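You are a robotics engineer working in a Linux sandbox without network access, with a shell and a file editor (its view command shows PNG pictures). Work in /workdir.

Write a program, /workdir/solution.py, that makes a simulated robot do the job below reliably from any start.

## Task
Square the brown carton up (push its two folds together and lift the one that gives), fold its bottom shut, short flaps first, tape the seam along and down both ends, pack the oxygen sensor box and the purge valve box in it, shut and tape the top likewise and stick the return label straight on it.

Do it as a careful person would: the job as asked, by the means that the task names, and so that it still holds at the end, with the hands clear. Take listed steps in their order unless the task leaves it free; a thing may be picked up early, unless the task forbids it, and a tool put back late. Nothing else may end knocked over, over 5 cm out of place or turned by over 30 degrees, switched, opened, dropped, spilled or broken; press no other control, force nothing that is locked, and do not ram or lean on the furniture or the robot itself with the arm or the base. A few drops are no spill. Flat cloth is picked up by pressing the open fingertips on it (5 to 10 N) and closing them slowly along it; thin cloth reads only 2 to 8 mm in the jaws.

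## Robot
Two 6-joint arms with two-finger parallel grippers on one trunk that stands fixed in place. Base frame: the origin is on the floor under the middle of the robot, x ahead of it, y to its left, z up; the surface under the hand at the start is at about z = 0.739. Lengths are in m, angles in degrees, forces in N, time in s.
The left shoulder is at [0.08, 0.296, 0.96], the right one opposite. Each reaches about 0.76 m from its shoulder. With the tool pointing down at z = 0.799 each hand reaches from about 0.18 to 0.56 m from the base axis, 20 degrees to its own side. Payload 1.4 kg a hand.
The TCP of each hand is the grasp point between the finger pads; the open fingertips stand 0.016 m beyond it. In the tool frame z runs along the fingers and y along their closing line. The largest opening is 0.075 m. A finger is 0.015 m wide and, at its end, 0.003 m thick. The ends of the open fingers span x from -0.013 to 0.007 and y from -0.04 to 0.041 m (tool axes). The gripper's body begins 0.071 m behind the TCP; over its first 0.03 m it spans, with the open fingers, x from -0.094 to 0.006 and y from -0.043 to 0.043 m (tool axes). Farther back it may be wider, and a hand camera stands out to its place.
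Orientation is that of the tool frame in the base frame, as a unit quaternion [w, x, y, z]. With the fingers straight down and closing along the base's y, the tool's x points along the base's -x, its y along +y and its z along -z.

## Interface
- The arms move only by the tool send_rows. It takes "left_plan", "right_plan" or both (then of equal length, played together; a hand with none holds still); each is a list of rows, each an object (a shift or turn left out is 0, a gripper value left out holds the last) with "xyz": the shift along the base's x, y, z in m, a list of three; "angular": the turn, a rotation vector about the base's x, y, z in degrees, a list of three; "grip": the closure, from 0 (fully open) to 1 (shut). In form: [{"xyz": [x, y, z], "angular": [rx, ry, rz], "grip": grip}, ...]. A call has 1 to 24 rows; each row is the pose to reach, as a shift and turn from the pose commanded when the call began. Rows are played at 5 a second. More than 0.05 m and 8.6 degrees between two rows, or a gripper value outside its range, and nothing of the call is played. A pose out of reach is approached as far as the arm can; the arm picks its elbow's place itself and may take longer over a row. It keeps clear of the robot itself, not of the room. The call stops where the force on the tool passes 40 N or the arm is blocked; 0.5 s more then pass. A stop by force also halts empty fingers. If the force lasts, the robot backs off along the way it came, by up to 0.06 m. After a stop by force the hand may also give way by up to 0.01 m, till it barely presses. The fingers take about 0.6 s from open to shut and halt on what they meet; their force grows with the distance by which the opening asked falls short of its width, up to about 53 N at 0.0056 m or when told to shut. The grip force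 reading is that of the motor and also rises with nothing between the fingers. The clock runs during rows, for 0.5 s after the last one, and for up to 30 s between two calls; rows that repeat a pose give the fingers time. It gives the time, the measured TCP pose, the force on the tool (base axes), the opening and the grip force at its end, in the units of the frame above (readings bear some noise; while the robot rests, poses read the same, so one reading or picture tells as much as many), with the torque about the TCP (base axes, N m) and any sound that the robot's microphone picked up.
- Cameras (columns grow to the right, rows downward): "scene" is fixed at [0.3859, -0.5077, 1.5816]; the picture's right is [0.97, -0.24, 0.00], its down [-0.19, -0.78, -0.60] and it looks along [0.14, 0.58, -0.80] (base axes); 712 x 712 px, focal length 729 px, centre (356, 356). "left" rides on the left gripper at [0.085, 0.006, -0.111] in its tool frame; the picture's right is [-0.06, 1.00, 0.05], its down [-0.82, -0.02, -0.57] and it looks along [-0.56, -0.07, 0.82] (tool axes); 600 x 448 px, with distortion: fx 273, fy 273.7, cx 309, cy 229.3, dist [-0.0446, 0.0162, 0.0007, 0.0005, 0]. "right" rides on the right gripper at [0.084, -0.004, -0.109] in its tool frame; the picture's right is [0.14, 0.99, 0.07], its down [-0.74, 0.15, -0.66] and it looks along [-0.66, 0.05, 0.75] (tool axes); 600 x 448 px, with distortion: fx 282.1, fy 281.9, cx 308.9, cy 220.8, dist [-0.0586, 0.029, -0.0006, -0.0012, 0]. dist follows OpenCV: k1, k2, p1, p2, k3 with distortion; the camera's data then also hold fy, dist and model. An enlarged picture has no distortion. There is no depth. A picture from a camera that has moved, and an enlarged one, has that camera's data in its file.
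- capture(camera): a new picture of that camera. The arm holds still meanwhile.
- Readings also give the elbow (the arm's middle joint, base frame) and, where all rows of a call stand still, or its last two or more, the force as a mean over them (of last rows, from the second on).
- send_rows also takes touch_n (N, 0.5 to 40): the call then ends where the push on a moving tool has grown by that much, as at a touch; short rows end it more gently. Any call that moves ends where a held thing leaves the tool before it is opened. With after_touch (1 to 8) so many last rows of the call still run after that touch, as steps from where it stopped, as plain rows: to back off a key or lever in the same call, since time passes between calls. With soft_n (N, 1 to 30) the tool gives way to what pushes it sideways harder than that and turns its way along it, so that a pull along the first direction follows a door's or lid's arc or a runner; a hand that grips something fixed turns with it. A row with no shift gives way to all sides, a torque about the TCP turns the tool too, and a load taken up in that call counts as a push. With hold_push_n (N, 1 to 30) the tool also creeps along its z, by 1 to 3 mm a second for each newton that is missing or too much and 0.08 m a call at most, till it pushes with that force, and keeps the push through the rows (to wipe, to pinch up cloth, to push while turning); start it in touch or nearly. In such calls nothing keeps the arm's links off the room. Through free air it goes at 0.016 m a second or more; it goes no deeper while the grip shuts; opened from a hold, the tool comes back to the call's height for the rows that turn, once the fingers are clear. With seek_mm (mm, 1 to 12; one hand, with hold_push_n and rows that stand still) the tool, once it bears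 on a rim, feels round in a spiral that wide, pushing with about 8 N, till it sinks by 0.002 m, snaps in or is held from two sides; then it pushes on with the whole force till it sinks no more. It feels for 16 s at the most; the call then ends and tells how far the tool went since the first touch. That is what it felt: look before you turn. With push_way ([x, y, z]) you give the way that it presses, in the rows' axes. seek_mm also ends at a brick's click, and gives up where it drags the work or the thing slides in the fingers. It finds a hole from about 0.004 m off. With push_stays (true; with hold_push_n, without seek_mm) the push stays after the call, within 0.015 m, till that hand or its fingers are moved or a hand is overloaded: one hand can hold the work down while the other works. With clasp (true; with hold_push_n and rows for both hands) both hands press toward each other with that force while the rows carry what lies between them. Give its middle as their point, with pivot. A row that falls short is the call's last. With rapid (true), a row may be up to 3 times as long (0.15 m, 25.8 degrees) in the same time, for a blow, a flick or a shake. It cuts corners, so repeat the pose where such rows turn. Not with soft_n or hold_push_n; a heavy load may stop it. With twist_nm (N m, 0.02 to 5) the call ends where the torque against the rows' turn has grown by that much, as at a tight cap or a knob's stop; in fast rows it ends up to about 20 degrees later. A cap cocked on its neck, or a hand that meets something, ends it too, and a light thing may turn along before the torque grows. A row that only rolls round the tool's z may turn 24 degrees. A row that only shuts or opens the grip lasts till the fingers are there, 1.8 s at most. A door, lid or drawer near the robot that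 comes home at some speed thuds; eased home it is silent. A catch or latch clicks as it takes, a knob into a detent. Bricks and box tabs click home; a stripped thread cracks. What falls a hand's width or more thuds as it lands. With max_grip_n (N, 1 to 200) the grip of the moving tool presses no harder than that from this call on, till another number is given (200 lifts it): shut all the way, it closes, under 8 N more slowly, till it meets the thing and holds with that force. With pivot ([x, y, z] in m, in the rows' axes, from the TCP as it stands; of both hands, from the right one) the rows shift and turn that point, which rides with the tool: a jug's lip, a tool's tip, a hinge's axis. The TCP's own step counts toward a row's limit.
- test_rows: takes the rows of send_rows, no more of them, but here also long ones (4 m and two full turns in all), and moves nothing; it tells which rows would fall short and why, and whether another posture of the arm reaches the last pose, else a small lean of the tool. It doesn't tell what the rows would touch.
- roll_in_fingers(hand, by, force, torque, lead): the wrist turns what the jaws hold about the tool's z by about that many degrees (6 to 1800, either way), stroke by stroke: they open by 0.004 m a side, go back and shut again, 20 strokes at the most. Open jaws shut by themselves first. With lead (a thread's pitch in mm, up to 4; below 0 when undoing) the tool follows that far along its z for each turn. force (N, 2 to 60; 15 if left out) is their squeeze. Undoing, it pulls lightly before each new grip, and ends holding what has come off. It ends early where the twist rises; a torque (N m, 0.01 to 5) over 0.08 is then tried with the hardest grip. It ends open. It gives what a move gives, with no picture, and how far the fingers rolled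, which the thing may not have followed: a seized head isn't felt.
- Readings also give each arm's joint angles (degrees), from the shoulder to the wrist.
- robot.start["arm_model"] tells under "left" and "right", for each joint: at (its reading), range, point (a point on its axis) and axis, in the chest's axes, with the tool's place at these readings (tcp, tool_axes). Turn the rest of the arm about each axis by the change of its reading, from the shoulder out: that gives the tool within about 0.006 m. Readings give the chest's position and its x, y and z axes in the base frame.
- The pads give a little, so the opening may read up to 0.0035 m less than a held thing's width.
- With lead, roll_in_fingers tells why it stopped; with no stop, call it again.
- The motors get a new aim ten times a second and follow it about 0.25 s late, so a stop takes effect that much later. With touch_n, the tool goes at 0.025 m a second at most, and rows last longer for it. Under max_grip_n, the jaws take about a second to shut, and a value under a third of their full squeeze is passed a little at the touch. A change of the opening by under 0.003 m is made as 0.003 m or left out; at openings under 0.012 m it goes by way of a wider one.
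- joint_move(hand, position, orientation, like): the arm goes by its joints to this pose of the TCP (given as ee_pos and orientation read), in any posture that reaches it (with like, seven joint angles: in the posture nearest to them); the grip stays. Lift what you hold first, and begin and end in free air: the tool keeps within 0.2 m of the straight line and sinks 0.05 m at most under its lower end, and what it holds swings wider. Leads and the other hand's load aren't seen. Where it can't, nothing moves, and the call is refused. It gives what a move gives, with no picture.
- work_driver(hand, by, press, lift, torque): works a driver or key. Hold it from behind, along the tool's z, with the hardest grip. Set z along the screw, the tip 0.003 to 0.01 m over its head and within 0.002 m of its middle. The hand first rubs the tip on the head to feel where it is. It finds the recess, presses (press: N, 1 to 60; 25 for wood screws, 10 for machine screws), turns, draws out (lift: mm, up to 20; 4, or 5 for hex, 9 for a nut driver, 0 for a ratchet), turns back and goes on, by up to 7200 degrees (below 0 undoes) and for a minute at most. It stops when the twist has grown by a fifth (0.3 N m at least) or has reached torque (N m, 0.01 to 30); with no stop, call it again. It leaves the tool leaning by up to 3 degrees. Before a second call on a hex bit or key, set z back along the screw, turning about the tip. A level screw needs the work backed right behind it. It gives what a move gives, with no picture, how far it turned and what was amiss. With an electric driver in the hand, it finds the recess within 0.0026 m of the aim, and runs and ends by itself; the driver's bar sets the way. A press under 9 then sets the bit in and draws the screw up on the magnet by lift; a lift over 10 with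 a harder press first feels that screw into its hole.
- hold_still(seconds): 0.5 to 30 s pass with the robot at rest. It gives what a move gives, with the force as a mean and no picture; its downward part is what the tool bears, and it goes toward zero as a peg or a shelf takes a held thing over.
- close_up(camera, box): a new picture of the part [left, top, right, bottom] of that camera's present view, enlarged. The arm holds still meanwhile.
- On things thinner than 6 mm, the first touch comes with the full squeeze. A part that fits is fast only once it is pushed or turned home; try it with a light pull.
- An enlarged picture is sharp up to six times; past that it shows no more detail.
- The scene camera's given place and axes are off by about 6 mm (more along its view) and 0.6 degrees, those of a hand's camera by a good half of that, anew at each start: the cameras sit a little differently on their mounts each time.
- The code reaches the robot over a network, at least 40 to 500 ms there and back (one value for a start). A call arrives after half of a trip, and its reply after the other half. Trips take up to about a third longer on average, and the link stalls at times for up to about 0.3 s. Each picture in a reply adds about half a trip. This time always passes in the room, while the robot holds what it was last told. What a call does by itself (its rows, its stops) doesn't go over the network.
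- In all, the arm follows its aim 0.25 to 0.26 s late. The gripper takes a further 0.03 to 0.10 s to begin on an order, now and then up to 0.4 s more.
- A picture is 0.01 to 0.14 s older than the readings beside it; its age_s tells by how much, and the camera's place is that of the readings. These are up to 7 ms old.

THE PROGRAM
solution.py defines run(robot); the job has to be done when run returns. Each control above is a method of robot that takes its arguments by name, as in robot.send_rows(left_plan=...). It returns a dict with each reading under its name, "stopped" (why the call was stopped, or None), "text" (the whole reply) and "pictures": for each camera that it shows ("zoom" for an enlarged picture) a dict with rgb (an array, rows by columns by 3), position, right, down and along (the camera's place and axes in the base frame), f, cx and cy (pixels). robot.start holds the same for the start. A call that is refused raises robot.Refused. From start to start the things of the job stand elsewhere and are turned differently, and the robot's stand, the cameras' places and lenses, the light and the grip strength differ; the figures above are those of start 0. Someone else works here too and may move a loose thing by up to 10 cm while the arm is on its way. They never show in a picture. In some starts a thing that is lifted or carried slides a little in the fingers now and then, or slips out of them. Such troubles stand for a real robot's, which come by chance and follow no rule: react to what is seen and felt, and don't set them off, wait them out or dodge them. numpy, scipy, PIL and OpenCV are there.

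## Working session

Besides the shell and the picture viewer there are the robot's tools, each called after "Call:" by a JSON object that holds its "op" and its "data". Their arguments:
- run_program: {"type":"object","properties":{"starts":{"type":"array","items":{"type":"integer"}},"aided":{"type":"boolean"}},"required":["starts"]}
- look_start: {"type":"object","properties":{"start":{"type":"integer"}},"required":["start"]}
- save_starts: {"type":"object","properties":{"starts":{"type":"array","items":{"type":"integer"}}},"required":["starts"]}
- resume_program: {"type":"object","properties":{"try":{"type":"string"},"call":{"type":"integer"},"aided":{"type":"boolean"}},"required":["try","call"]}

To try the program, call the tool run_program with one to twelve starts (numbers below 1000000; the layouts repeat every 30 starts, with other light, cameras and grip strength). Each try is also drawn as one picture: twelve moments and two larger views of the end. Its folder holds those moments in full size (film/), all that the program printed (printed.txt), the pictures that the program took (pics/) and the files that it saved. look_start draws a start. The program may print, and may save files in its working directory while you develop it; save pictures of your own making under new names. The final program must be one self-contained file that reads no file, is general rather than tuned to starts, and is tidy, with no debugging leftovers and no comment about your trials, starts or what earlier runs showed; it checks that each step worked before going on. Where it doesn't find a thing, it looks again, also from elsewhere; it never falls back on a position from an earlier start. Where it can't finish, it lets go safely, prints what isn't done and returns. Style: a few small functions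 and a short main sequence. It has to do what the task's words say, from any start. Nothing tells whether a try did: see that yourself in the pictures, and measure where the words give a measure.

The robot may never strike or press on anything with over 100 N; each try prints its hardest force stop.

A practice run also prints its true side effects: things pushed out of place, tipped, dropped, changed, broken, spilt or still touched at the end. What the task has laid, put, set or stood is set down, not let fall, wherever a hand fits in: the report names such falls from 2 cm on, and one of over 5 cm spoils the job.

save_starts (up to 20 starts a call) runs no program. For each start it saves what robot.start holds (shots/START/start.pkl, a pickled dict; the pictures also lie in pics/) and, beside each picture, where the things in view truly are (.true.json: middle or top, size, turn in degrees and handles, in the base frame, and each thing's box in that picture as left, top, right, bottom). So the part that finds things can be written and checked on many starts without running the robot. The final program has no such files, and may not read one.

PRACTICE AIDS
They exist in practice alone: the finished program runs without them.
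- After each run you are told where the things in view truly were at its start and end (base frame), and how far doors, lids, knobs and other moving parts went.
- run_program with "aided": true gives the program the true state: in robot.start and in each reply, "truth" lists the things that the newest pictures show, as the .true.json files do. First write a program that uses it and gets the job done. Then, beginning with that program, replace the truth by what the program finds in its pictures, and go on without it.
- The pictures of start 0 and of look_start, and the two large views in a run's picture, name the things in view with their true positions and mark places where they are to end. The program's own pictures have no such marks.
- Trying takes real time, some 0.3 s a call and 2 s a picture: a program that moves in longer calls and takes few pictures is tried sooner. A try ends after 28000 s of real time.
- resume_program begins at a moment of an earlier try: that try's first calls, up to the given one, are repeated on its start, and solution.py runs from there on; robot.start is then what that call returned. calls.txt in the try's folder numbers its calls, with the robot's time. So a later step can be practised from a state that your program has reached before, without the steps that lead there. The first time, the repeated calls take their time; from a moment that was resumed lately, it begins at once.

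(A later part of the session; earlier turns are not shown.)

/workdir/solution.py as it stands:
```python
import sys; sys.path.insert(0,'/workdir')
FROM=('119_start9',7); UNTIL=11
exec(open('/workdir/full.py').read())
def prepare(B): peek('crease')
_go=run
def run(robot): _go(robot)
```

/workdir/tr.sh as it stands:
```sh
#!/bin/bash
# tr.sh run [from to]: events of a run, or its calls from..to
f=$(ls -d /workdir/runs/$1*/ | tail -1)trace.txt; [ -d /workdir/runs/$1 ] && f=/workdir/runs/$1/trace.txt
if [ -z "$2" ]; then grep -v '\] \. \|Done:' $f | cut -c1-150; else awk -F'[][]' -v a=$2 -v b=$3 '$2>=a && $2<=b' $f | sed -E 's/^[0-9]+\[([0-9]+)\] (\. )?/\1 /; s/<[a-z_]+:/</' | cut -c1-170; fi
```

```bash
cd /workdir && cat src/i_flaps.py src/g2_room.py; ls runs/119_start11 runs/119_start11/film; grep -v '^Done' runs/119_start11/printed.txt | tail -12 | cut -c1-250
```

```text
# --------------------------------------------------------- folding the flaps

PUSH_OFF, CREASE_TORQUES = 0.005, (0.45, 0.3, 0.45, 0.3)


def plan_crease(bench, hand, square, side, most, beside):
    """A pinch of a flap from above, in the frame of its crease, with which it can be tilted in that far."""
    now = bench.carton, bench.carton.flaps[side]
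    stages = ((*now, 0.05, 0.04), (*now, 0, 0.04), (square, most, 0, 0), (square, most / 2, 0.05, 0.04))

    def grasp(x):
        return fingertip(vec(x[..., 2], -0.06, 0), aim(x[..., :1] * X + Y, np.sign(x[..., 1:2]) * X))

    def cost(x):
        return x[:, 0] ** 2 + (x[:, 2] / 0.08) ** 2 + sum(
            risk(hand, carton.hinge(side, angle) @ shifted(grasp(x), -off * Y),
                 bench.blocks(carton.folded([side], angle)), beside, width, (), 24) for carton, angle, off, width in stages)

    return grasp(search(cost, (-1.2, -1, -0.05), (1.2, 1, 0.05), 60, 4))


def crease(bench, most, spot=None, **sides):
    """Pinches a flap with one hand or one with each, draws the carton to its place by them and tilts them so far
    that they keep half of that angle. Tells whether they were free to follow."""
    arms, carton, grasps, beside = bench.arms, bench.carton, {}, None
    if spot is None:
        spot = bench.spots.top_up if carton.reversed().is_shut() else bench.spots.bottom_up
    square = Carton(spot, 90, carton.flaps)
    tilted, kept = (square.folded(sides.values(), angle) for angle in (most, most / 2))

    def pinches(first, last, off=0.0):
        flaps = np.linspace(first.flaps, last.flaps, 1 if first is last else 7)
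        return {hand: list(first.hinge(side, flaps[:, side]) @ pose(-off * Y) @ grasps[hand])
                for hand, side in sides.items()}

    bench.withdraw(*(hand for hand in HANDS if OTHER[hand] in sides))
    for hand, side in sides.items():
        grasps[hand] = plan_crease(bench, hand, square, side, most, beside)
        beside = bench.balls(hand, carton.hinge(side, carton.flaps[side]) @ grasps[hand])
    for hand, (T,) in pinches(carton, carton, 0.05).items():
        bench.go(hand, T, 0.5)
    arms.move(0.1, **pinches(carton, carton))
    if min(arms.grip(hand, 1) for hand in sides) < 0.001:
        raise Failed("the hand missed the flap")
    arms.move(0.06, 20, **pinches(square, square))
    arms.move(0.06, 30, push=dict.fromkeys(sides, -5 * Z), **pinches(square, tilted))
    free = max(length(arms[hand].lag()) for hand in sides) < 0.015
    kept = kept if free else square
    arms.robot.hold_still(seconds=4 if free else 0.5)
    arms.move(0.06, 30, **pinches(tilted, kept))
    for hand in sides:
        arms.grip(hand, 0.5)
    arms.move(**pinches(kept, kept, 0.05))
    bench.carton = kept
    bench.see_carton()
    return free


class Fold:
    """One hand's way over the outside of a flap, in its own half and clear of the other hand's fold."""

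    def __init__(self, bench, hand, side, radius, last, beside=None, ending=None):
        self.hand, self.side, self.radius, self.torque = hand, side, radius, CREASE_TORQUES[side]
        self.carton = Carton(bench.carton.frame, 90, bench.carton.flaps)
        self.angle = self.rest = bench.carton.flaps[side]
        self.angles = np.linspace(18, last, round(last / 18))
        outward = -self.carton.hinge(side, 0)[:3, 2]

        def wish(T, k):
            middles, radii = arm_balls(hand, solve_joints(hand, T)[0], 0.0)
            own_half = np.min(((middles - self.carton.frame[:3, 3]) @ outward - radii)[..., :HAND_BALLS], -1)
            return np.maximum(0, 0.6 - own_half / 0.015) ** 2 + (ending(T) if ending and self.angles[k] == last else 0)

        scenes = [(bench.blocks(self.carton.folded((side, side - 2), angle)),
                   beside and bench.balls(beside.hand, beside.place(angle))) for angle in self.angles]
        self.path = plan_stroke(hand, [self.carton.on_flap(side, a, radius, PUSH_OFF) for a in self.angles], scenes, wish)

    def place(self, angle, off=PUSH_OFF):
        step = np.interp(angle, self.angles[[0, -1]], (0, len(self.path) - 1.001))
        lean = blend(self.path[int(step)], self.path[int(step) + 1], step % 1)[:3, :3]
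        return fingertip(self.carton.on_flap(self.side, angle, self.radius, off), lean)

    def push(self):
        share = np.clip((self.angle - self.rest) / 14, 0, 1)
        return share * self.torque / self.radius * self.carton.hinge(self.side, self.angle)[:3, 2]

    def keeps_up(self, arms):
        """Learns how stiff the crease is from how far the arm yields to it."""
        lag, usual = arms[self.hand].lag(), CREASE_TORQUES[self.side]
        per_newton = arms[self.hand].give(self.carton.hinge(self.side, self.angle)[:3, 2])
        self.torque = max(0.4 * usual, self.torque + 0.7 * self.radius * lag @ per_newton / (per_newton @ per_newton + 4e-6))
        if self.torque > 3.2 * usual or length(lag) > 0.04:
            raise Failed("a flap did not fold")
        return abs(lag @ unit(per_newton)) < 0.007


def bend(bench, folds, last):
    """Leads both fingertips round their creases together, so that their pushes balance."""
    arms, first = bench.arms, min(fold.rest for fold in folds)
    for fold in folds:
        bench.go(fold.hand, fold.place(fold.rest, 0.035), 1)
    arms.move(0.06, **{fold.hand: fold.place(fold.rest, 0.008) for fold in folds})
    for angle in np.linspace(min(first + 5, last), last, int((last - first) / 9) + 1):
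        for fold in folds:
            fold.angle = max(angle, fold.rest + min(14, angle - first))
        for _ in range(4):
            arms.move(0.06, push={fold.hand: fold.push() for fold in folds},
                      **{fold.hand: fold.place(fold.angle) for fold in folds})
            if all([fold.keeps_up(arms) for fold in folds]):
                break


def fold_short_flaps(bench):
    """Bends them just so far past level that they spring back to level."""
    for side in (LEFT, RIGHT):
        if bench.carton.flaps[side] < 18 and not crease(bench, 58, right=side):
            crease(bench, -24, left=BACK, right=FRONT)
            raise Failed("a long flap was in the way of a short one")
    for last in (158, 167, 175):
        left = Fold(bench, "left", LEFT, 0.06, last)
        right = Fold(bench, "right", RIGHT, 0.06, last, left)
        bend(bench, (left, right), last)
        bench.arms.robot.hold_still(seconds=5)
        for angles in ((140, 120, 100), (75, 50)):
            bench.arms.move(0.08, **{fold.hand: [fold.place(angle) for angle in angles] for fold in (left, right)})
        bench.carton = left.carton.folded((LEFT, RIGHT), 92)
        bench.see_carton()
        if min(bench.carton.flaps[[LEFT, RIGHT]]) > 86:
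            return
    raise Failed("the short flaps do not stay down")


def fold_long_flaps(bench):
    """Folds them and leaves the left hand on them, a finger on either side of the seam."""
    for side in (BACK, FRONT):
        if bench.carton.flaps[side] < 12:
            crease(bench, 41, left=side)
        bench.carton = bench.carton.folded([side], min(bench.carton.flaps[side], 50))
    arms, face = bench.arms, bench.carton.face()

    def hold(across, tilt):
        return face @ fingertip(vec(0, across, PUSH_OFF), rot(X, -tilt) @ aim(X - Z, -X))

    holding = arm_balls("left", solve_joints("left", hold(0, 0))[0], 0.03)
    left = Fold(bench, "left", BACK, 0.066, 90, None, lambda T: np.sum((T - hold(0.02, 20))[:, :3, :3] ** 2, (1, 2)))
    right = Fold(bench, "right", FRONT, 0.054, 90, left, lambda T: risk("right", T, [], holding))
    bend(bench, (left, right), 90)
    bench.carton = bench.carton.folded(range(4), 90)
    arms.move(0.03, push=dict(left=left.push(), right=1.3 * right.push()), left=hold(0.016, 8), right=right.place(90))
    arms.move(0.08, push=dict(left=left.push()), grips=dict(left=0.6), left=hold(0, 8))
    arms.move(0.02, 15, push=dict(left=1.7 * left.push()), left=hold(0, 0), right=right.place(90))
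    arms.move(0.1, right=shifted(right.place(90) @ pose(-0.05 * Z), 0.02 * Z))
    arms.press(left=-22 * Z)
    view = bench.look("right", apply(face, 0.06 * X), face[:3, :3] @ (1, -0.2, 0.8), 0.3)
    _, across, up = apply(inv(match_carton([view], bench.carton)[1].face()), arms["left"].tip())
    if abs(across) > 0.013 or abs(up) > 0.015:
        raise Failed("the hand does not hold both long flaps down")


# ------------------------------------------- looking round and making room

LOOKOUTS = (((-25, 32, 68, 81, 9, 42), (25, 20, 94, 79, 12, 54)),
            ((-45, -22, 131, 25, -18, 99), (13, 8, 53, 80, -35, 106)),
            ((-48, -2, 92, 79, -46, 78), (-36, -2, 134, 29, -52, 51)),
            ((22, -14, 95, 79, 4, 73), (-44, 22, 112, 42, -54, 33)),
            ((-31, 31, 82, 81, -26, -7), (17, 28, 75, 80, -3, -43)),
            ((3, 8, 133, 11, 51, -89), (20, -12, 72, 80, 50, -101)),
            ((0, 15, 54, 77, 54, -105), (54, -12, 120, 42, 53, -77)),
            ((-25, 0, 100, 80, 0, -10), (-15, 0, 100, 80, 0, 10)))


def survey(arms):
    """Looks at the table from many sides, which also shows the arms' errors, and finds the things on it."""
    views = []
    for postures in LOOKOUTS:
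        arms.swing(dict(left=1, right=1), **{hand: tool_pose(hand, vec(*q)) for hand, q in zip(HANDS, postures)})
        views += [View(arms, hand) for hand in HANDS]
    calibration, flat = Calibration(arms, views), [(tube_middle(0), vec((LONG + SHORT) / 2, DEEP / 2 + FLAP, BOARD))]
    front = calibration.level_on(locate(views, "brown", flat, pose((0.45, -0.15, 0.74), rot(Z, -90)), 0.4, (-50, 0, 50))[0])
    balance_colours(arms, views, front)
    bench = Bench(arms, front, table_edges(views, front[2, 3]))
    foot = locate(views, "pale", [(pose(0.03 * X), vec(0.03, 0.215, 0))], bench.edges[0] @ pose((0.42, -0.22, 0)), 0.23, (0,))[0]
    bench.things["leaflet"] = foot @ turned(Y, -60) @ pose((0.15, 0, -0.02)), vec(0.15, 0.22, 0.02)
    for name, half, hand, height in (("green", BOXES["green"], "left", 0), ("blue", BOXES["blue"], "left", 0),
                                     ("label", LABEL, "left", 2 * FEEDER[2]), ("gun", GUN, "right", 0)):
        bench.things[name] = pose((0.5, 0.35 * SIDE[hand] - 0.2, bench.level + height + half[2])), half
        bench.find(name, hand, views, 0.4)
    bench.things["feeder"] = bench.things["label"][0] @ pose((0.026, 0, -FEEDER[2])), FEEDER
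    bench.spots = Spots(bench)
    return bench


def choose_spot(bench, cartons, wish, slack, inset, awkward=lambda frames: 0):
    """Where the carton, in all these shapes, has room and is that far in on the table. `wish` tells where the arms
    work best: distance and bearing from the left arm's foot, and a turn; `slack` how much each of them may differ."""
    points = dots([block for carton in cartons for block in carton.blocks()])
    fixtures = [bench.things[name] for name in ("leaflet", "feeder", "label")]

    def placed(x):
        distance, bearing, turn = np.moveaxis(wish + x * slack, -1, 0)
        return pose(arm_foot("left") * (1, 1, 0) + vec(distance * cosd(bearing), distance * sind(bearing), bench.level), rot(Z, bearing + turn))

    def cost(x):
        room = gaps(spread_out(placed(x), points), 0, fixtures).min(-1)
        lacks = np.maximum(0, [0.035 - room, inset - bench.inside(placed(x)[:, :3, 3])])
        return np.sum(x ** 2, 1) + np.sum((lacks / 0.015) ** 4, 0) + 5 * awkward(placed(x))

    x = search(cost, (-4, -4, -4), (4, 4, 4), 250)
    return placed(x) @ cartons[0].frame


class Spots:
    """Where the carton is to be for each part of the job, and the room that it takes there."""

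    def __init__(self, bench):
        flat = Carton(tube_middle(2))
        tube = Carton(turned(X, -90), 90).at_height(0)
        lying, upright = (Carton(turned(X, tilt), 90, np.repeat((0, 90), 4)).at_height(0) for tilt in (0, -90))
        self.flat = choose_spot(bench, [flat, flat.opened(136)], vec(0.6, -50, -60), vec(0.07, 10, 12), 0.14,
                                lambda front: opening_risk(bench, front))
        self.bottom_up = choose_spot(bench, [tube], vec(0.545, -48, -4.5), vec(0.02, 4, 2), 0.1)
        self.lying = choose_spot(bench, [lying], vec(0.56, -44, -46), vec(0.025, 5, 10), 0.1)
        self.packing = choose_spot(bench, [upright], vec(0.48, -45, -18), vec(0.01, 4, 5), 0.09)
        self.top_up = choose_spot(bench, [upright], vec(0.52, -48, -7.5), vec(0.025, 4, 2), 0.09)
        self.room = flat.moved(self.flat).opened(136).blocks() + [(self.flat @ pose((0.26, -0.03, 0)), vec(0.06, 0.1, 0.1))] + [
            (frame @ carton.bulk()[0], carton.bulk()[1]) for carton, frame in
            ((flat, bench.carton.frame), (flat, self.flat), (tube, self.bottom_up), (lying, self.lying), (upright, self.packing), (upright, self.top_up))]


def crowding(bench, name, frame, margin, others=True):
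    """0 where a thing is well on the table and that far from the carton's room and from the other things."""
    blocks = bench.spots.room + [block for other, block in bench.things.items() if others and other != name]
    points = dots([(np.eye(4), bench.things[name][1])])
    balls = GUN_BALLS if name == "gun" else np.c_[points, np.zeros(len(points))]
    room = gaps(spread_out(frame, balls[:, :3]), balls[:, 3], blocks).min(-1)
    return np.sum((np.maximum(0, [margin - room, 0.07 - bench.inside(frame[..., :3, 3])]) / 0.02) ** 2, 0)


def free_place(bench, name, margin, low, high, awkward):
    """A place for a thing between two bounds for x, y and heading: free, handy and not far from where it is."""
    frame, half = bench.things[name]

    def placed(x):
        return pose(vec(x[..., 0], x[..., 1], bench.level + half[2]), rot(Z, x[..., 2]))

    x = search(lambda x: crowding(bench, name, placed(x), margin) + awkward(placed(x)) + length(x[:, :2] - frame[:2, 3]), low, high)
    return placed(x)
runs/119_start11:
calls.txt
film
film.png
log.pkl
pics
printed.txt
solution.py
src
step_0.pkl
step_1.pkl
step_2.pkl
step_3.pkl
step_4.pkl
step_5.pkl
trace.txt
view_109.pkl
view_110.pkl
view_125.pkl
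view_126.pkl
view_141.pkl
view_142.pkl
view_173.pkl
view_174.pkl
view_188.pkl
view_189.pkl
view_202.pkl
view_203.pkl
view_225.pkl
view_228.pkl
view_248.pkl
view_251.pkl
view_255.pkl
view_256.pkl
view_26.pkl
view_269.pkl
view_270.pkl
view_282.pkl
view_283.pkl
view_286.pkl
view_287.pkl
view_301.pkl
view_302.pkl
view_306.pkl
view_307.pkl
view_312.pkl
view_313.pkl
view_37.pkl
view_48.pkl
view_60.pkl
view_61.pkl
view_74.pkl
view_75.pkl
view_97.pkl
view_98.pkl
views.pkl

runs/119_start11/film:
00_0s.png
01_23s.png
02_70s.png
03_94s.png
04_119s.png
05_177s.png
06_222s.png
07_318s.png
08_405s.png
09_510s.png
10_709s.png
11_774s.png
5[232] Trouble: stopped in row 7 (right hand): the held thing left the tool
5[256] Trouble: the right hand does not reach that far
5[270] Trouble: the right hand does not reach that far
5[287] Trouble: the right hand does not reach that far
5[313] Trouble: the right hand does not reach that far
5[322] Stopped: a step went wrong five times. Not done: shutting and taping t
calls 322 745 s real
```

```bash
cd /workdir && cat ed.py && cat full.py && cat src/f_plan.py && ./tr.sh 119_start2 | sed -n '/STEP shutting and taping the bottom/,/STEP turning/p' && ./tr.sh 119_start2 240 256
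```

```text
def sub(f,a,b):
    f=f if f.endswith('.py') else '/workdir/src/'+f+'.py'
    s=open(f).read(); assert s.count(a)==1,(f,a,s.count(a)); open(f,'w').write(s.replace(a,b))
def put(f,name,new):
    """replaces a top-level function or class, or a method (name with 4 blanks before it)"""
    import re
    f='/workdir/src/'+f+'.py'; s=open(f).read(); ind=name[:len(name)-len(name.lstrip())]
    m=re.search(r'^%s(def|class) %s\b.*?(?=\n\n+ {0,%d}[^\s]|\Z)'%(ind,name.strip(),len(ind)),s,re.S|re.M); assert m,name
    open(f,'w').write((s[:m.start()]+new.strip('\n')+s[m.end():]).rstrip('\n')+'\n')
# development wrapper for whole runs; exec'd by solution.py after FROM, UNTIL are set
import harness,dev,time,pickle,traceback,builtins,glob,shutil
harness.load(globals()); _NAMES=NAMES; exec(open('/workdir/exp.py').read()); TRUE=NAMES; NAMES=_NAMES
TRACE=open('trace.txt','a'); DEV['step']=0
def tr(*a): builtins.print(f"{DEV['step']}[{harness.LOG[0].n}]",*a,file=TRACE,flush=True)
def print(*a):
    tr('!',*a)
    if str(a[0]).startswith(('Trouble','Stopped')): builtins.print(f"{DEV['step']}[{harness.LOG[0].n}]",' '.join(map(str,a))[:70])
harness.print=lambda *a:tr('!',*a)
exec(open('/workdir/costs.py').read())
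def ints(a): return ' '.join('%d'%x for x in np.round(a))
def carton_state(guess=False):
    R=DEV['R']
    try:
        e=DEV['B'].carton; t=canon(Carton(*harness.true_carton(R,globals(),None)),e); d=difference(t.frame,e.frame)
        return f"off {ints(d[:3]*1000)}, {ints(d[3:])} op {t.opening:.0f} fl {ints(t.flaps[:4])}"+(f" / {e.opening:.0f} fl {ints(e.flaps[:4])}" if guess else '')
    except Exception as x: return f"at {ints(1000*e.frame[:3,3])} {heading(e.frame[:3,0]):.0f} op {e.opening:.0f} fl {ints(e.flaps)}" if guess else ''
def thing_off(k,frame):
    R=DEV['R']; t=R.truth and R.fresh.get(TRUE[k])
    if not t: return ''
    d=inv(frame)@R.mem['W']@pose(t['centre'],rot(Z,t['yaw']+90*(k=='label'))); return f"{k} off {ints(1000*d[:3,3])}, {wrap(heading(d[:3,0]),180):.0f} tilt {t['tilt']}"
def caller():
    f=sys._getframe(); out=[]
    while f:
        n=f.f_code.co_filename
        if '/src/' in n and not n.endswith('b_arm.py') and f.f_code.co_name not in('<lambda>','<listcomp>','attempt','run'): out.append(f'{f.f_code.co_name}:{f.f_lineno}')
        f=f.f_back
    return '<'.join(out[:2])
def each_call(name,r):
    if 'B' not in DEV or name in('capture','close_up'): return
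    B=DEV['B']; A=B.arms
    tr('.',caller(),carton_state(),'|',' ; '.join(ints(1000*(a.tip()-apply(a.goal,a.end)))+' F '+ints(a.force) for h in HANDS for a in [noted(A[h],r)]),
       *[thing_off(k,noted(A[h],r).at()@inv(g)) for h,(k,g) in B.loads.items()],r.get('heard',''))
def noted(a,r): b=Arm.__new__(Arm); b.__dict__.update(a.__dict__); b.note(r); return b
def after(cls,name,then):
    f=getattr(cls,name)
    def g(*a,**k): r=f(*a,**k); then(r,*a); return r
    setattr(cls,name,g)
def begun(r,B,*a):
    R=DEV['R']; DEV['B']=B; dev.saveviews(sys._getframe(2).f_locals['views'],R.truth)
    if R.truth:
        c=R.truth['brown carton']; R.mem['C']=C=B.carton.front(); R.mem['W']=C@inv(pose([*c['centre'][:2],c['foot_top_z'][0]],rot(Z,harness.true_yaw(R))))
        tr('calibrated',(1000*(C[:3,3]-[*c['centre'][:2],c['foot_top_z'][0]])).round(),turn_of(R.mem['W'][:3,:3]).round(1))
after(Bench,'__init__',begun)
after(Bench,'find',lambda r,B,k,*a:tr('found',k,'%.2f'%DEV['share'],thing_off(k,B.things[k][0])))
after(Bench,'see_carton',lambda r,B,*a:tr('seen %.2f'%DEV['share'],carton_state(True)))
after(View,'__init__',lambda r,s,*a:'B' in DEV and pickle.dump(({k:x for k,x in s.__dict__.items() if k not in('tones','maps')},plain(DEV['B']),DEV['R'].truth and DEV['R'].fresh),open(f"view_{DEV['R'].n}.pkl",'wb')))
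def shares(f):
    def g(*a,**k):
        r=f(*a,**k); n=DEV['R'].n,f,isinstance(a[1],str) and a[1]; DEV['share']=max(r[0],DEV['share']) if DEV.get('at')==n else r[0]; DEV['at']=n; return r
    return g
match_thing,match_carton=shares(match_thing),shares(match_carton)
def peek(*names):
    def f(r,A,*a):
        c=caller()
        if c.startswith(names): DEV['R'].capture(camera='scene'); tr('peek',c,carton_state(),*[ints(1000*-A[h].lag())+' F '+ints(A[h].force)+' ;' for h in HANDS])
    after(type(DEV['B'].arms),'play',f)
def plain(B): return {k:(v.__dict__ if k in('carton','spots') else v) for k,v in B.__dict__.items() if k!='arms'}
def revive(d,A):
    B=Bench.__new__(Bench); B.__dict__.update(d); B.arms=A; B.carton=Carton(**d['carton']); B.spots=Spots.__new__(Spots); B.spots.__dict__.update(d.get('spots',{})); return B
_run,_attempt=run,attempt
def attempt(B,step):
    k=DEV['step']=DEV.get('next',FROM[1] if FROM else 0); DEV['next']=k+1
    pickle.dump((DEV['R'].n,plain(B),{h:a.__dict__ for h,a in B.arms.items()}),open(f'step_{k}.pkl','wb')); tr('STEP',ALL[k][0])
    _attempt(B,step)
    pickle.dump((DEV['R'].n,plain(B),{h:a.__dict__ for h,a in B.arms.items()}),open(f'step_{k+1}.pkl','wb'))
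ALL=STEPS; STEPS=ALL[FROM[1] if FROM else 0:UNTIL]
def run(robot):
    global survey,Arms
    t0=time.time(); shutil.copytree('/workdir/src','src',dirs_exist_ok=True)
    if FROM:
        n,d,arms=pickle.load(open(f'/workdir/runs/{FROM[0]}/step_{FROM[1]}.pkl','rb')); R,A=harness.begin(robot,globals(),FROM[0],n)
        for h in A: A[h].__dict__.update(arms[h]); A[h].note(R.start)
        B=DEV['B']=revive(d,A); survey=lambda arms:B
    else: R,A=harness.begin(robot,globals())
    DEV['R']=R; Arms=lambda robot:A; R.hook=each_call
    try:
        if FROM and 'prepare' in globals(): prepare(B)
        _run(R)
    except Exception: tr('!',traceback.format_exc()); builtins.print(traceback.format_exc()[-300:])
    builtins.print('calls',R.n,'%.0f s real'%(time.time()-t0))


# ------------------------------------------------------------------ planning

FINGER_BALLS = ((0, 0.011, 0.003), (0.001, -0.001, 0.005), (-0.013, -0.001, 0.005), (0, -0.015, 0.006), (-0.013, -0.015, 0.006),
                (-0.026, -0.015, 0.006), (-0.002, -0.03, 0.009), (-0.021, -0.03, 0.009), (-0.04, -0.03, 0.009),
                (-0.006, -0.05, 0.014), (-0.035, -0.05, 0.014), (-0.064, -0.05, 0.014))
LINK_BALLS = {6: [(x, y, -0.074, 0.02) for x in (-0.012, -0.044, -0.076) for y in (-0.029, 0, 0.029)]
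              + [(-0.044, 0, z, 0.033) for z in (-0.11, -0.14, -0.172)]
              + [(x, 0, -0.122, 0.01) for x in (0, 0.02, 0.04, 0.06)] + [(0.088, 0, -0.119, 0.022)],
              3: [(0.074, 0, 0.07, 0.038), (0.03, 0, 0.05, 0.035), (0, 0, 0, 0.045)],
              2: [(x, 0, 0.06, 0.04) for x in (0.06, 0.11, 0.16, 0.2)] + [(0, 0, 0, 0.1)],
              1: [(0, 0, z, 0.05) for z in (0.12, 0.2)]}
TRUNK = [(pose((0, 0, 0.88)), vec(0.15, 0.42, 0.04)), (pose((0, 0, 0.45)), vec(0.08, 0.08, 0.45))]
ARM_GAP, HAND_BALLS = 0.01, 2 * len(FINGER_BALLS) + len(LINK_BALLS[6])


def arm_balls(hand, q, width, held=()):
    """The arm as balls: their middles and radii. The fingers' come first, from their ends on."""
    frames = link_frames(hand, q)
    fingers = [(x, side * (width / 2 + 0.8 * r), z, r) for x, z, r in FINGER_BALLS for side in (-1, 1)]
    groups = [(6, fingers)] + list(LINK_BALLS.items()) + [(6, held)] * (len(held) > 0)
    middles = [spread_out(frames[link], np.array(balls)[:, :3]) for link, balls in groups]
    return np.concatenate(middles, axis=-2), np.concatenate([np.array(balls)[:, 3] for _, balls in groups])


def gaps(middles, radii, blocks, balls=None):
    """How far each ball is from the nearest of the blocks and of the other balls."""
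    points = middles.reshape(-1, 3).T.astype(np.float32)
    nearest = np.ones(points.shape[1], np.float32)
    for T, half in blocks:
        back = inv(T).astype(np.float32)
        out = abs(back[:3, :3] @ points + back[:3, 3:]) - half.astype(np.float32)[:, None]
        nearest = np.minimum(nearest, np.sqrt(np.sum(np.maximum(out, 0) ** 2, 0)) + np.minimum(out.max(0), 0))
    if balls is not None:
        others, sizes = (a[balls[1] > 0.008].astype(np.float32) for a in balls)
        squares = np.sum(others ** 2, 1)[:, None] - 2 * others @ points + np.sum(points ** 2, 0)
        nearest = np.minimum(nearest, np.min(np.sqrt(abs(squares)) - sizes[:, None], 0) - ARM_GAP)
    return nearest.reshape(middles.shape[:-1]) - radii


def risk(hand, T, blocks, balls=None, width=0.0, held=(), touching=6, margin=0.0):
    """0 for poses that are well within reach and clear; 1 where a joint is at its limit or the arm touches."""
    q, spare = solve_joints(hand, T)
    middles, radii = arm_balls(hand, q, width, held)
    to_shoulder = length(middles - arm_foot(hand) - 0.03 * Z) - radii - 0.08 + (np.arange(len(radii)) >= HAND_BALLS)
    room = np.minimum(gaps(middles, radii, blocks + TRUNK, balls) - margin, to_shoulder)
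    lack = np.maximum(0, 1 - room / np.clip(radii, 0.005, 0.022))[..., touching:]
    return np.maximum(0, 1.3 - spare / 10) ** 2 + lack.max(-1) ** 2 + 0.02 * (np.sum(lack ** 2, -1) + (q[..., 5] / 100) ** 2)


def leaning(lean_x, lean_y, roll):
    """Tool axes: fingers down and camera toward the robot, rolled, then the fingers' ends swung along x and y."""
    return from_turn(vec(lean_y, -lean_x, 0)) @ rot(Z, roll) @ aim(-Z, -X)


def fingertip(point, R):
    return pose(point - R @ FINGER_END, R)


def smoothest(options, costs, turn):
    """One of the orientations for each step, so that their costs and the turns between them add up to the least."""
    total, routes = costs[0], np.arange(len(costs[0]))[:, None]
    for before, now, cost in zip(options, options[1:], costs[1:]):
        sums = total + (3 - now.reshape(-1, 9) @ before.reshape(-1, 9).T) / np.radians(turn) ** 2
        total, routes = cost + sums.min(1), np.c_[routes[sums.argmin(1)], np.arange(len(cost))]
    return [option[k] for option, k in zip(options, routes[total.argmin()])]


def plan_stroke(hand, points, scenes, wish, turn=60):
    """Poses that lead the shut fingertips along points, clear of the blocks and balls that `scenes` has for each."""
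    dice = np.random.default_rng(0)
    options = [leaning(*dice.uniform((-40, -90, -170), (100, 90, 170), (1500, 3)).T)] * len(points)
    for scatter in (16, 10, 6, 3, 0):
        stops = [fingertip(point, option) for point, option in zip(points, options)]
        costs = [risk(hand, T, *scene) + wish(T, k) for k, (T, scene) in enumerate(zip(stops, scenes))]
        best = smoothest(options, costs, turn)
        nudges = from_turn(np.r_[np.zeros((1, 3)), dice.normal(size=(200, 3)) * scatter])
        options = [nudges @ R for R in best]
    return [fingertip(point, R) for point, R in zip(points, best)]


def plan_way(hand, start, goal, blocks, balls, width, held=()):
    """Poses that lead through free air from one pose to another."""
    a, b = solve_joints(hand, start)[0], solve_joints(hand, goal)[0]
    even = np.linspace(0, 1, int(np.clip(abs(b - a).max() / 4, 10, 26)))[1:-1, None]
    shares = even - 0.08 * np.sin(2 * np.pi * even)

    def way(x):
        bow = (x * abs(x) * vec(40, 45, 45, 45, 45, 45, 15, 18, 18, 20, 20, 20))[..., None, :]
        return tool_pose(hand, a + shares * (b - a) + np.sin(np.pi * even) * bow[..., :6] + np.sin(2 * np.pi * even) * bow[..., 6:])

    def risks(T):
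        return risk(hand, T, blocks, balls, width, held, 0, 0.015 * np.sin(np.pi * even))

    def cost(x):
        T = way(x)
        ends = np.broadcast_to([start[:3, 3], goal[:3, 3]], (len(x), 2, 3))
        strides = length(np.diff(np.concatenate([ends[:, :1], T[..., :3, 3], ends[:, 1:]], 1), axis=1))
        return length(risks(T)) + 0.12 * np.sum(x ** 4, 1) + 4 * np.sum(strides ** 2, 1)

    T = way(np.zeros(12))
    if risks(T).max() > 0.25:
        T = way(search(cost, -np.ones(12), np.ones(12), 100, 8))
    return list(T) + [goal]
5[185] STEP shutting and taping the bottom
5[185] cost plan_crease [-0.79  0.89  0.03] 0.77
5[199] seen 0.72 off -1 0 0, 0 0 0 op 89 fl 0 93 20 96 / 88 fl 0 92 20 96
5[199] cost plan_crease [ 0.66 -0.01 -0.03] 1.09
5[213] seen 0.72 off -1 0 0, 0 0 0 op 89 fl 20 93 20 96 / 88 fl 20 92 20 96
5[239] found gun 0.80 gun off -3 4 2, 0 tilt 0
5[254] ! Trouble: the tape does not take on the seam
5[284] seen 0.69 off -1 3 0, 0 0 -1 op 88 fl 54 93 53 96 / 87 fl 52 92 52 90
5[306] found gun 0.80 gun off -2 4 3, -0 tilt 0
5[320] cost hold_beside_seam [ -0.08   0.06  15.37 -60.36 -44.07] 5.69
5[349] seen 0.83 off -1 2 0, 0 0 0 op 88 fl 90 93 90 96 / 88 fl 90 90 90 90
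5[359] ! Trouble: the seam is not taped from end to end
5[365] cost way<withdraw left 9/19  spare -1  1.96
5[374] seen 0.82 off -2 2 0, 0 0 0 op 88 fl 90 93 90 96 / 88 fl 90 90 92 90
5[406] found gun 0.87 gun off -1 4 3, 1 tilt 0
5[420] cost hold_beside_seam [ -0.08   0.06  19.5  -56.79 -29.19] 6.28
5[449] seen 0.84 off -1 2 0, 0 0 0 op 88 fl 90 93 90 96 / 88 fl 90 90 96 90
6[460] STEP turning the carton over
240 reach_for:214<55 off 0 1 0, 0 0 0 op 89 fl 90 93 90 96 | 1 1 -5 F 2 -1 21 ; 0 -1 1 F -1 2 2 
241 take:220<57 off 0 1 0, 0 0 0 op 89 fl 90 93 90 96 | 1 1 -5 F 1 0 21 ; -1 0 -1 F -2 2 2 gun off -2 3 3, 0 tilt 0 
242 take_gun:59<175 off 0 1 0, 0 0 0 op 89 fl 90 93 90 96 | 1 1 -5 F 2 0 23 ; 2 -4 7 F 2 -2 -5 gun off -1 4 3, -0 tilt 1 
243 go:142<125 off 0 1 0, 0 0 0 op 89 fl 90 93 90 96 | 1 1 -5 F 1 0 21 ; 4 -30 28 F 5 -3 -3 gun off 2 -5 1, -29 tilt 66 
244 go:142<125 off 0 1 0, 0 0 0 op 89 fl 90 93 90 96 | 1 1 -5 F 1 0 21 ; 2 -2 4 F 5 -2 -3 gun off -1 -4 -3, -80 tilt 90 
246 roll:120<127 off 0 1 0, 0 0 0 op 89 fl 90 93 90 96 | 1 1 -5 F 1 0 22 ; 2 0 2 F 4 -1 -3 gun off -1 -6 -6, -80 tilt 89 
247 roll:120<128 off 0 1 0, 0 0 0 op 89 fl 90 93 90 96 | 1 1 -5 F 1 0 22 ; 3 -2 3 F 3 -1 -4 gun off -1 -6 -6, -80 tilt 89 rip
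248 roll:120<129 off -1 1 0, 0 0 0 op 89 fl 90 93 90 96 | 1 1 -5 F 1 -1 21 ; 3 -2 3 F 8 -8 -4 gun off -1 -6 -7, -81 tilt 89 
249 roll:120<129 off -16 18 0, 0 0 1 op 89 fl 90 93 90 96 | 1 1 -5 F 1 0 23 ; -11 15 2 F 9 -5 -5 gun off 0 -6 -7, -77 tilt 89 
250 roll:120<130 off -16 18 0, 0 0 1 op 89 fl 90 93 90 96 | 1 1 -5 F 0 -1 21 ; -13 13 -1 F 4 -4 -7 gun off 0 -7 -7, -77 tilt 88 rip
251 roll:120<132 off -16 18 0, 0 0 1 op 89 fl 90 93 90 96 | 1 1 -5 F 1 -1 22 ; -10 9 1 F 0 0 -5 gun off 0 -8 -7, -78 tilt 88 
252 roll:120<133 off -16 18 0, 0 0 1 op 89 fl 90 93 90 96 | 1 1 -5 F 0 0 22 ; 2 2 5 F 4 -1 -3 gun off 0 -6 -7, 85 tilt 90 
253 roll:120<134 off -17 18 0, 0 0 1 op 89 fl 90 93 90 96 | 1 1 -5 F 2 -1 22 ; -21 -17 -39 F 0 -2 -4 gun off 1 -4 -6, 76 tilt 82 
254 roll:120<134 off -23 29 0, 0 0 0 op 89 fl 90 93 90 96 | 1 1 -5 F 1 -1 22 ; -9 -56 -47 F 6 -4 -3 gun off 1 -3 -5, 69 tilt 80 
254 ! Trouble: the tape does not take on the seam
255 let_go:36 off -41 57 0, 0 0 -3 op 88 fl 83 93 81 96 | 8 -11 14 F 1 0 3 ; -31 -29 -53 F 4 -2 -3 gun off 2 -4 -7, 69 tilt 79 snap
256 let_go:43 off -41 57 0, 0 0 -3 op 88 fl 83 93 81 96 | 8 -11 14 F 0 1 2 ; -31 -29 -53 F 4 0 -3 gun off 2 -4 -7, 69 tilt 79 
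```

```bash
cd /workdir && ./tr.sh 119_start2 307 346 | cut -c1-150; ./tr.sh 119_start3 66 76 | cut -c1-150
```

```text
307 reach_for:214<55 off -2 4 0, 0 0 -1 op 88 fl 90 93 90 96 | -1 4 -9 F 0 0 21 ; 0 0 2 F 3 -4 1 
308 take:220<57 off -2 4 0, 0 0 -1 op 88 fl 90 93 90 96 | -1 4 -8 F 0 -1 21 ; -1 1 -1 F 3 -2 3 gun off -1 3 3, -0 tilt 0 
309 take_gun:59<175 off -2 4 0, 0 0 -1 op 88 fl 90 93 90 96 | -1 4 -9 F 0 2 22 ; 1 -4 3 F -1 3 -6 gun off -1 3 4, 0 tilt 1 
310 go:142<125 off -2 4 0, 0 0 -1 op 88 fl 90 93 90 96 | -1 4 -8 F 1 0 23 ; 38 -35 23 F 2 -1 -4 gun off 2 -4 1, -35 tilt 68 
311 go:142<125 off -2 4 0, 0 0 -1 op 88 fl 90 93 90 96 | -1 4 -8 F 1 0 21 ; 1 0 3 F 3 -1 -3 gun off 0 -4 -2, -80 tilt 90 
313 roll:120<127 off -2 4 0, 0 0 -1 op 88 fl 90 93 90 96 | -1 4 -8 F 0 0 22 ; 1 0 1 F 4 -1 -4 gun off 0 -6 -8, -80 tilt 89 
314 roll:120<128 off -2 4 0, 0 0 -1 op 88 fl 90 93 90 96 | -1 4 -8 F 1 0 22 ; 2 0 4 F 2 -1 -4 gun off 0 -6 -7, -80 tilt 90 
315 roll:120<129 off -2 4 0, 0 0 -1 op 88 fl 90 93 90 96 | -1 4 -9 F 0 1 21 ; 2 0 4 F 6 -7 -3 gun off 1 -6 -7, -81 tilt 90 rip
316 roll:120<130 off -2 4 0, 0 0 -1 op 88 fl 90 93 90 96 | -1 4 -9 F 0 1 22 ; -2 -1 -4 F 7 -5 -6 gun off 1 -5 -7, -80 tilt 89 rip
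317 roll:120<132 off -2 4 0, 0 0 -1 op 88 fl 90 93 90 96 | -1 4 -8 F 1 1 22 ; 0 0 0 F -1 0 -5 gun off 1 -6 -7, -80 tilt 89 
318 roll:120<133 off -2 4 0, 0 0 -1 op 88 fl 90 93 90 96 | -1 4 -8 F 1 -2 21 ; -1 3 4 F 3 0 -2 gun off 1 -6 -8, 86 tilt 90 
319 roll:120<134 off -2 4 0, 0 0 -1 op 88 fl 90 93 90 96 | -1 4 -8 F 1 0 21 ; -5 0 -2 F 2 -1 4 gun off 0 -6 -8, 85 tilt 88 rip
320 roll:120<134 off -2 4 0, 0 0 -1 op 88 fl 90 93 90 96 | -1 4 -8 F 2 -1 22 ; 1 -4 0 F 1 0 5 gun off 1 -5 -8, 80 tilt 89 rip
320 cost hold_beside_seam [ -0.08   0.06  15.37 -60.36 -44.07] 5.69
321 hold_beside_seam:105<139 off -2 4 0, 0 0 -1 op 88 fl 90 93 90 96 | 0 1 -1 F 2 -2 -1 ; 1 -4 0 F 2 -1 4 gun off 1 -5 -8, 80 tilt 89 
322 hold_beside_seam:106<139 off -2 4 0, 0 0 -1 op 88 fl 90 93 90 96 | 0 -2 1 F 2 -1 1 ; 1 -4 0 F 1 0 5 gun off 1 -5 -8, 80 tilt 89 
323 go:142<107 off -2 4 0, 0 0 -1 op 88 fl 90 93 90 96 | 1 0 -3 F 3 -1 1 ; 1 -4 0 F 2 -2 4 gun off 1 -5 -8, 80 tilt 89 
324 hold_beside_seam:108<139 off -2 4 0, 0 0 -1 op 88 fl 90 93 90 96 | 2 -1 4 F 0 0 2 ; 1 -4 0 F 2 0 6 gun off 1 -5 -8, 80 tilt 89 
325 hold_beside_seam:109<139 off -2 4 0, 0 0 -1 op 88 fl 90 93 90 96 | 0 0 -2 F 1 -1 24 ; 1 -4 0 F 1 0 3 gun off 1 -5 -7, 80 tilt 89 
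326 roll:120<141 off -2 4 0, 0 0 -1 op 88 fl 90 93 90 96 | 0 0 -2 F 0 2 24 ; 3 -2 1 F -1 -3 3 gun off 2 -5 -8, 80 tilt 89 rip
327 roll:120<141 off -2 4 0, 0 0 -1 op 88 fl 90 93 90 96 | 0 0 -2 F 0 1 25 ; 3 -2 2 F 0 -1 3 gun off 2 -5 -9, 78 tilt 89 rip
328 roll:120<141 off -2 4 0, 0 0 -1 op 88 fl 90 93 90 96 | 0 0 -2 F -1 1 25 ; 4 -3 2 F 0 -3 3 gun off 2 -4 -9, 75 tilt 89 rip, rip
329 roll:120<142 off -2 4 0, 0 0 -1 op 88 fl 90 93 90 96 | 0 0 -2 F 0 2 24 ; 2 -3 1 F -1 -3 -6 gun off 1 -5 -9, 75 tilt 89 
330 roll:120<143 off 4 8 0, 0 0 -1 op 88 fl 90 93 90 96 | 5 3 -2 F 0 -2 21 ; 0 2 22 F 2 -14 0 gun off 2 -4 -9, 52 tilt 98 
331 roll:120<144 off 4 8 0, 0 0 -1 op 88 fl 90 93 90 96 | 5 3 -2 F -1 0 23 ; -1 -32 32 F -1 -9 4 gun off 2 -3 -8, 45 tilt 96 
332 roll:120<145 off 8 10 -1, 0 0 -1 op 88 fl 90 93 90 96 | 9 5 -2 F 0 0 22 ; 0 -36 66 F -5 -12 14 gun off 3 -2 -9, 44 tilt 98 
333 roll:120<146 off 8 10 -1, 0 0 -1 op 88 fl 90 93 90 96 | 9 5 -2 F 1 2 21 ; 28 -43 57 F 1 4 6 gun off 0 0 -10, 50 tilt 95 rip
334 roll:120<147 off 7 10 -1, 0 0 -1 op 88 fl 90 93 90 96 | 8 4 -2 F 2 -1 18 ; 25 -47 57 F 3 -13 7 gun off 2 0 -12, 47 tilt 96 rip
335 withdraw:151<148 off 5 10 1, -1 0 -1 op 88 fl 90 93 90 96 | 7 3 4 F 0 2 1 ; 23 -46 58 F 1 -12 8 gun off 1 -2 -11, 47 tilt 96 
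336 withdraw:152<148 off -8 18 10, -5 -4 0 op 88 fl 90 93 90 96 | 1 5 -1 F -1 0 -3 ; 13 -5 54 F 1 -8 3 gun off 2 -2 -12, 54 tilt 99 rip
337 go:142<153 off -5 9 0, 0 0 1 op 88 fl 90 93 90 96 | 1 0 -1 F 3 1 1 ; 0 7 11 F 1 0 -3 gun off 1 -4 -11, 52 tilt 94 
338 roll:120<149 off -5 9 0, 0 0 1 op 88 fl 90 93 90 96 | 1 0 0 F 0 0 -2 ; 1 -1 0 F 0 1 -7 gun off 1 -5 -12, 50 tilt 93 
339 go:142<64 off -5 9 0, 0 0 1 op 88 fl 90 93 90 96 | 1 0 0 F 0 0 -1 ; -41 438 125 F 2 1 -3 gun off 1 -4 -6, -50 tilt 76 snap
340 go:142<64 off -5 10 0, 0 0 1 op 88 fl 90 93 90 96 | 1 0 0 F 1 -1 -1 ; -1 -3 2 F -3 4 -4 gun off -3 1 -3, -1 tilt 4 
342 put_gun:68<177 off -5 10 0, 0 0 1 op 88 fl 90 93 90 96 | 1 0 0 F 1 0 -1 ; 1 -2 4 F 2 0 -3 gun off -1 2 -3, -0 tilt 1 
343 release:228<69 off -5 10 0, 0 0 1 op 88 fl 90 93 90 96 | 1 0 0 F 2 0 0 ; 0 -2 3 F -1 3 1 
344 release:229<69 off -5 10 0, 0 0 1 op 88 fl 90 93 90 96 | 1 0 0 F 1 0 -1 ; 0 -1 2 F -1 1 1 
345 put_gun:70<177 off -5 10 0, 0 0 1 op 88 fl 90 93 90 96 | 1 0 0 F 0 -1 0 ; 1 -3 3 F 3 -4 0 
346 go:142<166 off -5 9 0, 0 0 1 op 88 fl 90 93 90 96 | 0 0 -3 F -1 0 0 ; 1 -2 3 F 0 -1 -1 
66 hold_ledge:58<75 off -1 -1 1, 0 0 0 op 2 fl 0 0 0 0 | 0 0 4 F -1 1 5 ; 0 1 1 F 1 -1 0 
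67 hold_ledge:59<75 off -1 -1 1, 0 0 0 op 2 fl 0 0 0 0 | 0 -1 4 F -2 0 7 ; 0 1 1 F 2 0 2 
68 hold_ledge:61<75 off -1 -1 1, 0 0 0 op 2 fl 0 0 0 0 | -2 3 -5 F -3 4 1 ; 0 1 1 F 2 0 1 
69 hold_ledge:62<75 off 1 -3 1, 0 0 -1 op 2 fl 0 0 0 0 | -3 1 0 F -3 5 1 ; 0 1 1 F 1 -2 2 
70 hold_ledge:63<75 off 1 -3 1, 0 0 -1 op 2 fl 0 0 0 0 | -4 2 -1 F 0 0 8 ; 0 1 1 F 1 -1 1 
71 hold_ledge:64<75 off 1 -3 1, 0 0 -1 op 2 fl 0 0 0 0 | 0 3 -2 F 0 0 13 ; 0 1 1 F 1 -1 0 
72 hold_ledge:65<75 off 1 -3 1, 0 0 -1 op 2 fl 0 0 0 0 | -1 4 -2 F -3 2 20 ; 0 1 1 F 2 0 1 
73 go:142<76 off 1 -3 1, 0 0 -1 op 2 fl 0 0 0 0 | -1 4 -2 F -3 2 19 ; 0 0 0 F 0 2 1 
74 ! [74] right hand out of reach, approached as far as the arm can row 1 (row 1: the arm would meet the robot's body; short by 0.005 m and 0.0 degree
74 raise_walls:77<100 off 1 -3 1, 0 0 -1 op 2 fl 0 0 0 0 | -1 4 -2 F -2 1 19 ; -1 -4 24 F 0 0 1 
74 ! Trouble: out of reach
75 let_go:36 off 1 -3 1, 0 0 -1 op 2 fl 0 0 0 0 | -1 -1 1 F 1 -1 -1 ; 0 0 0 F 0 0 1 
76 let_go:43 off 14 -14 1, 0 0 -3 op 2 fl 0 0 0 -1 | 4 -4 6 F 0 -2 0 ; 0 0 0 F 0 1 1 
```

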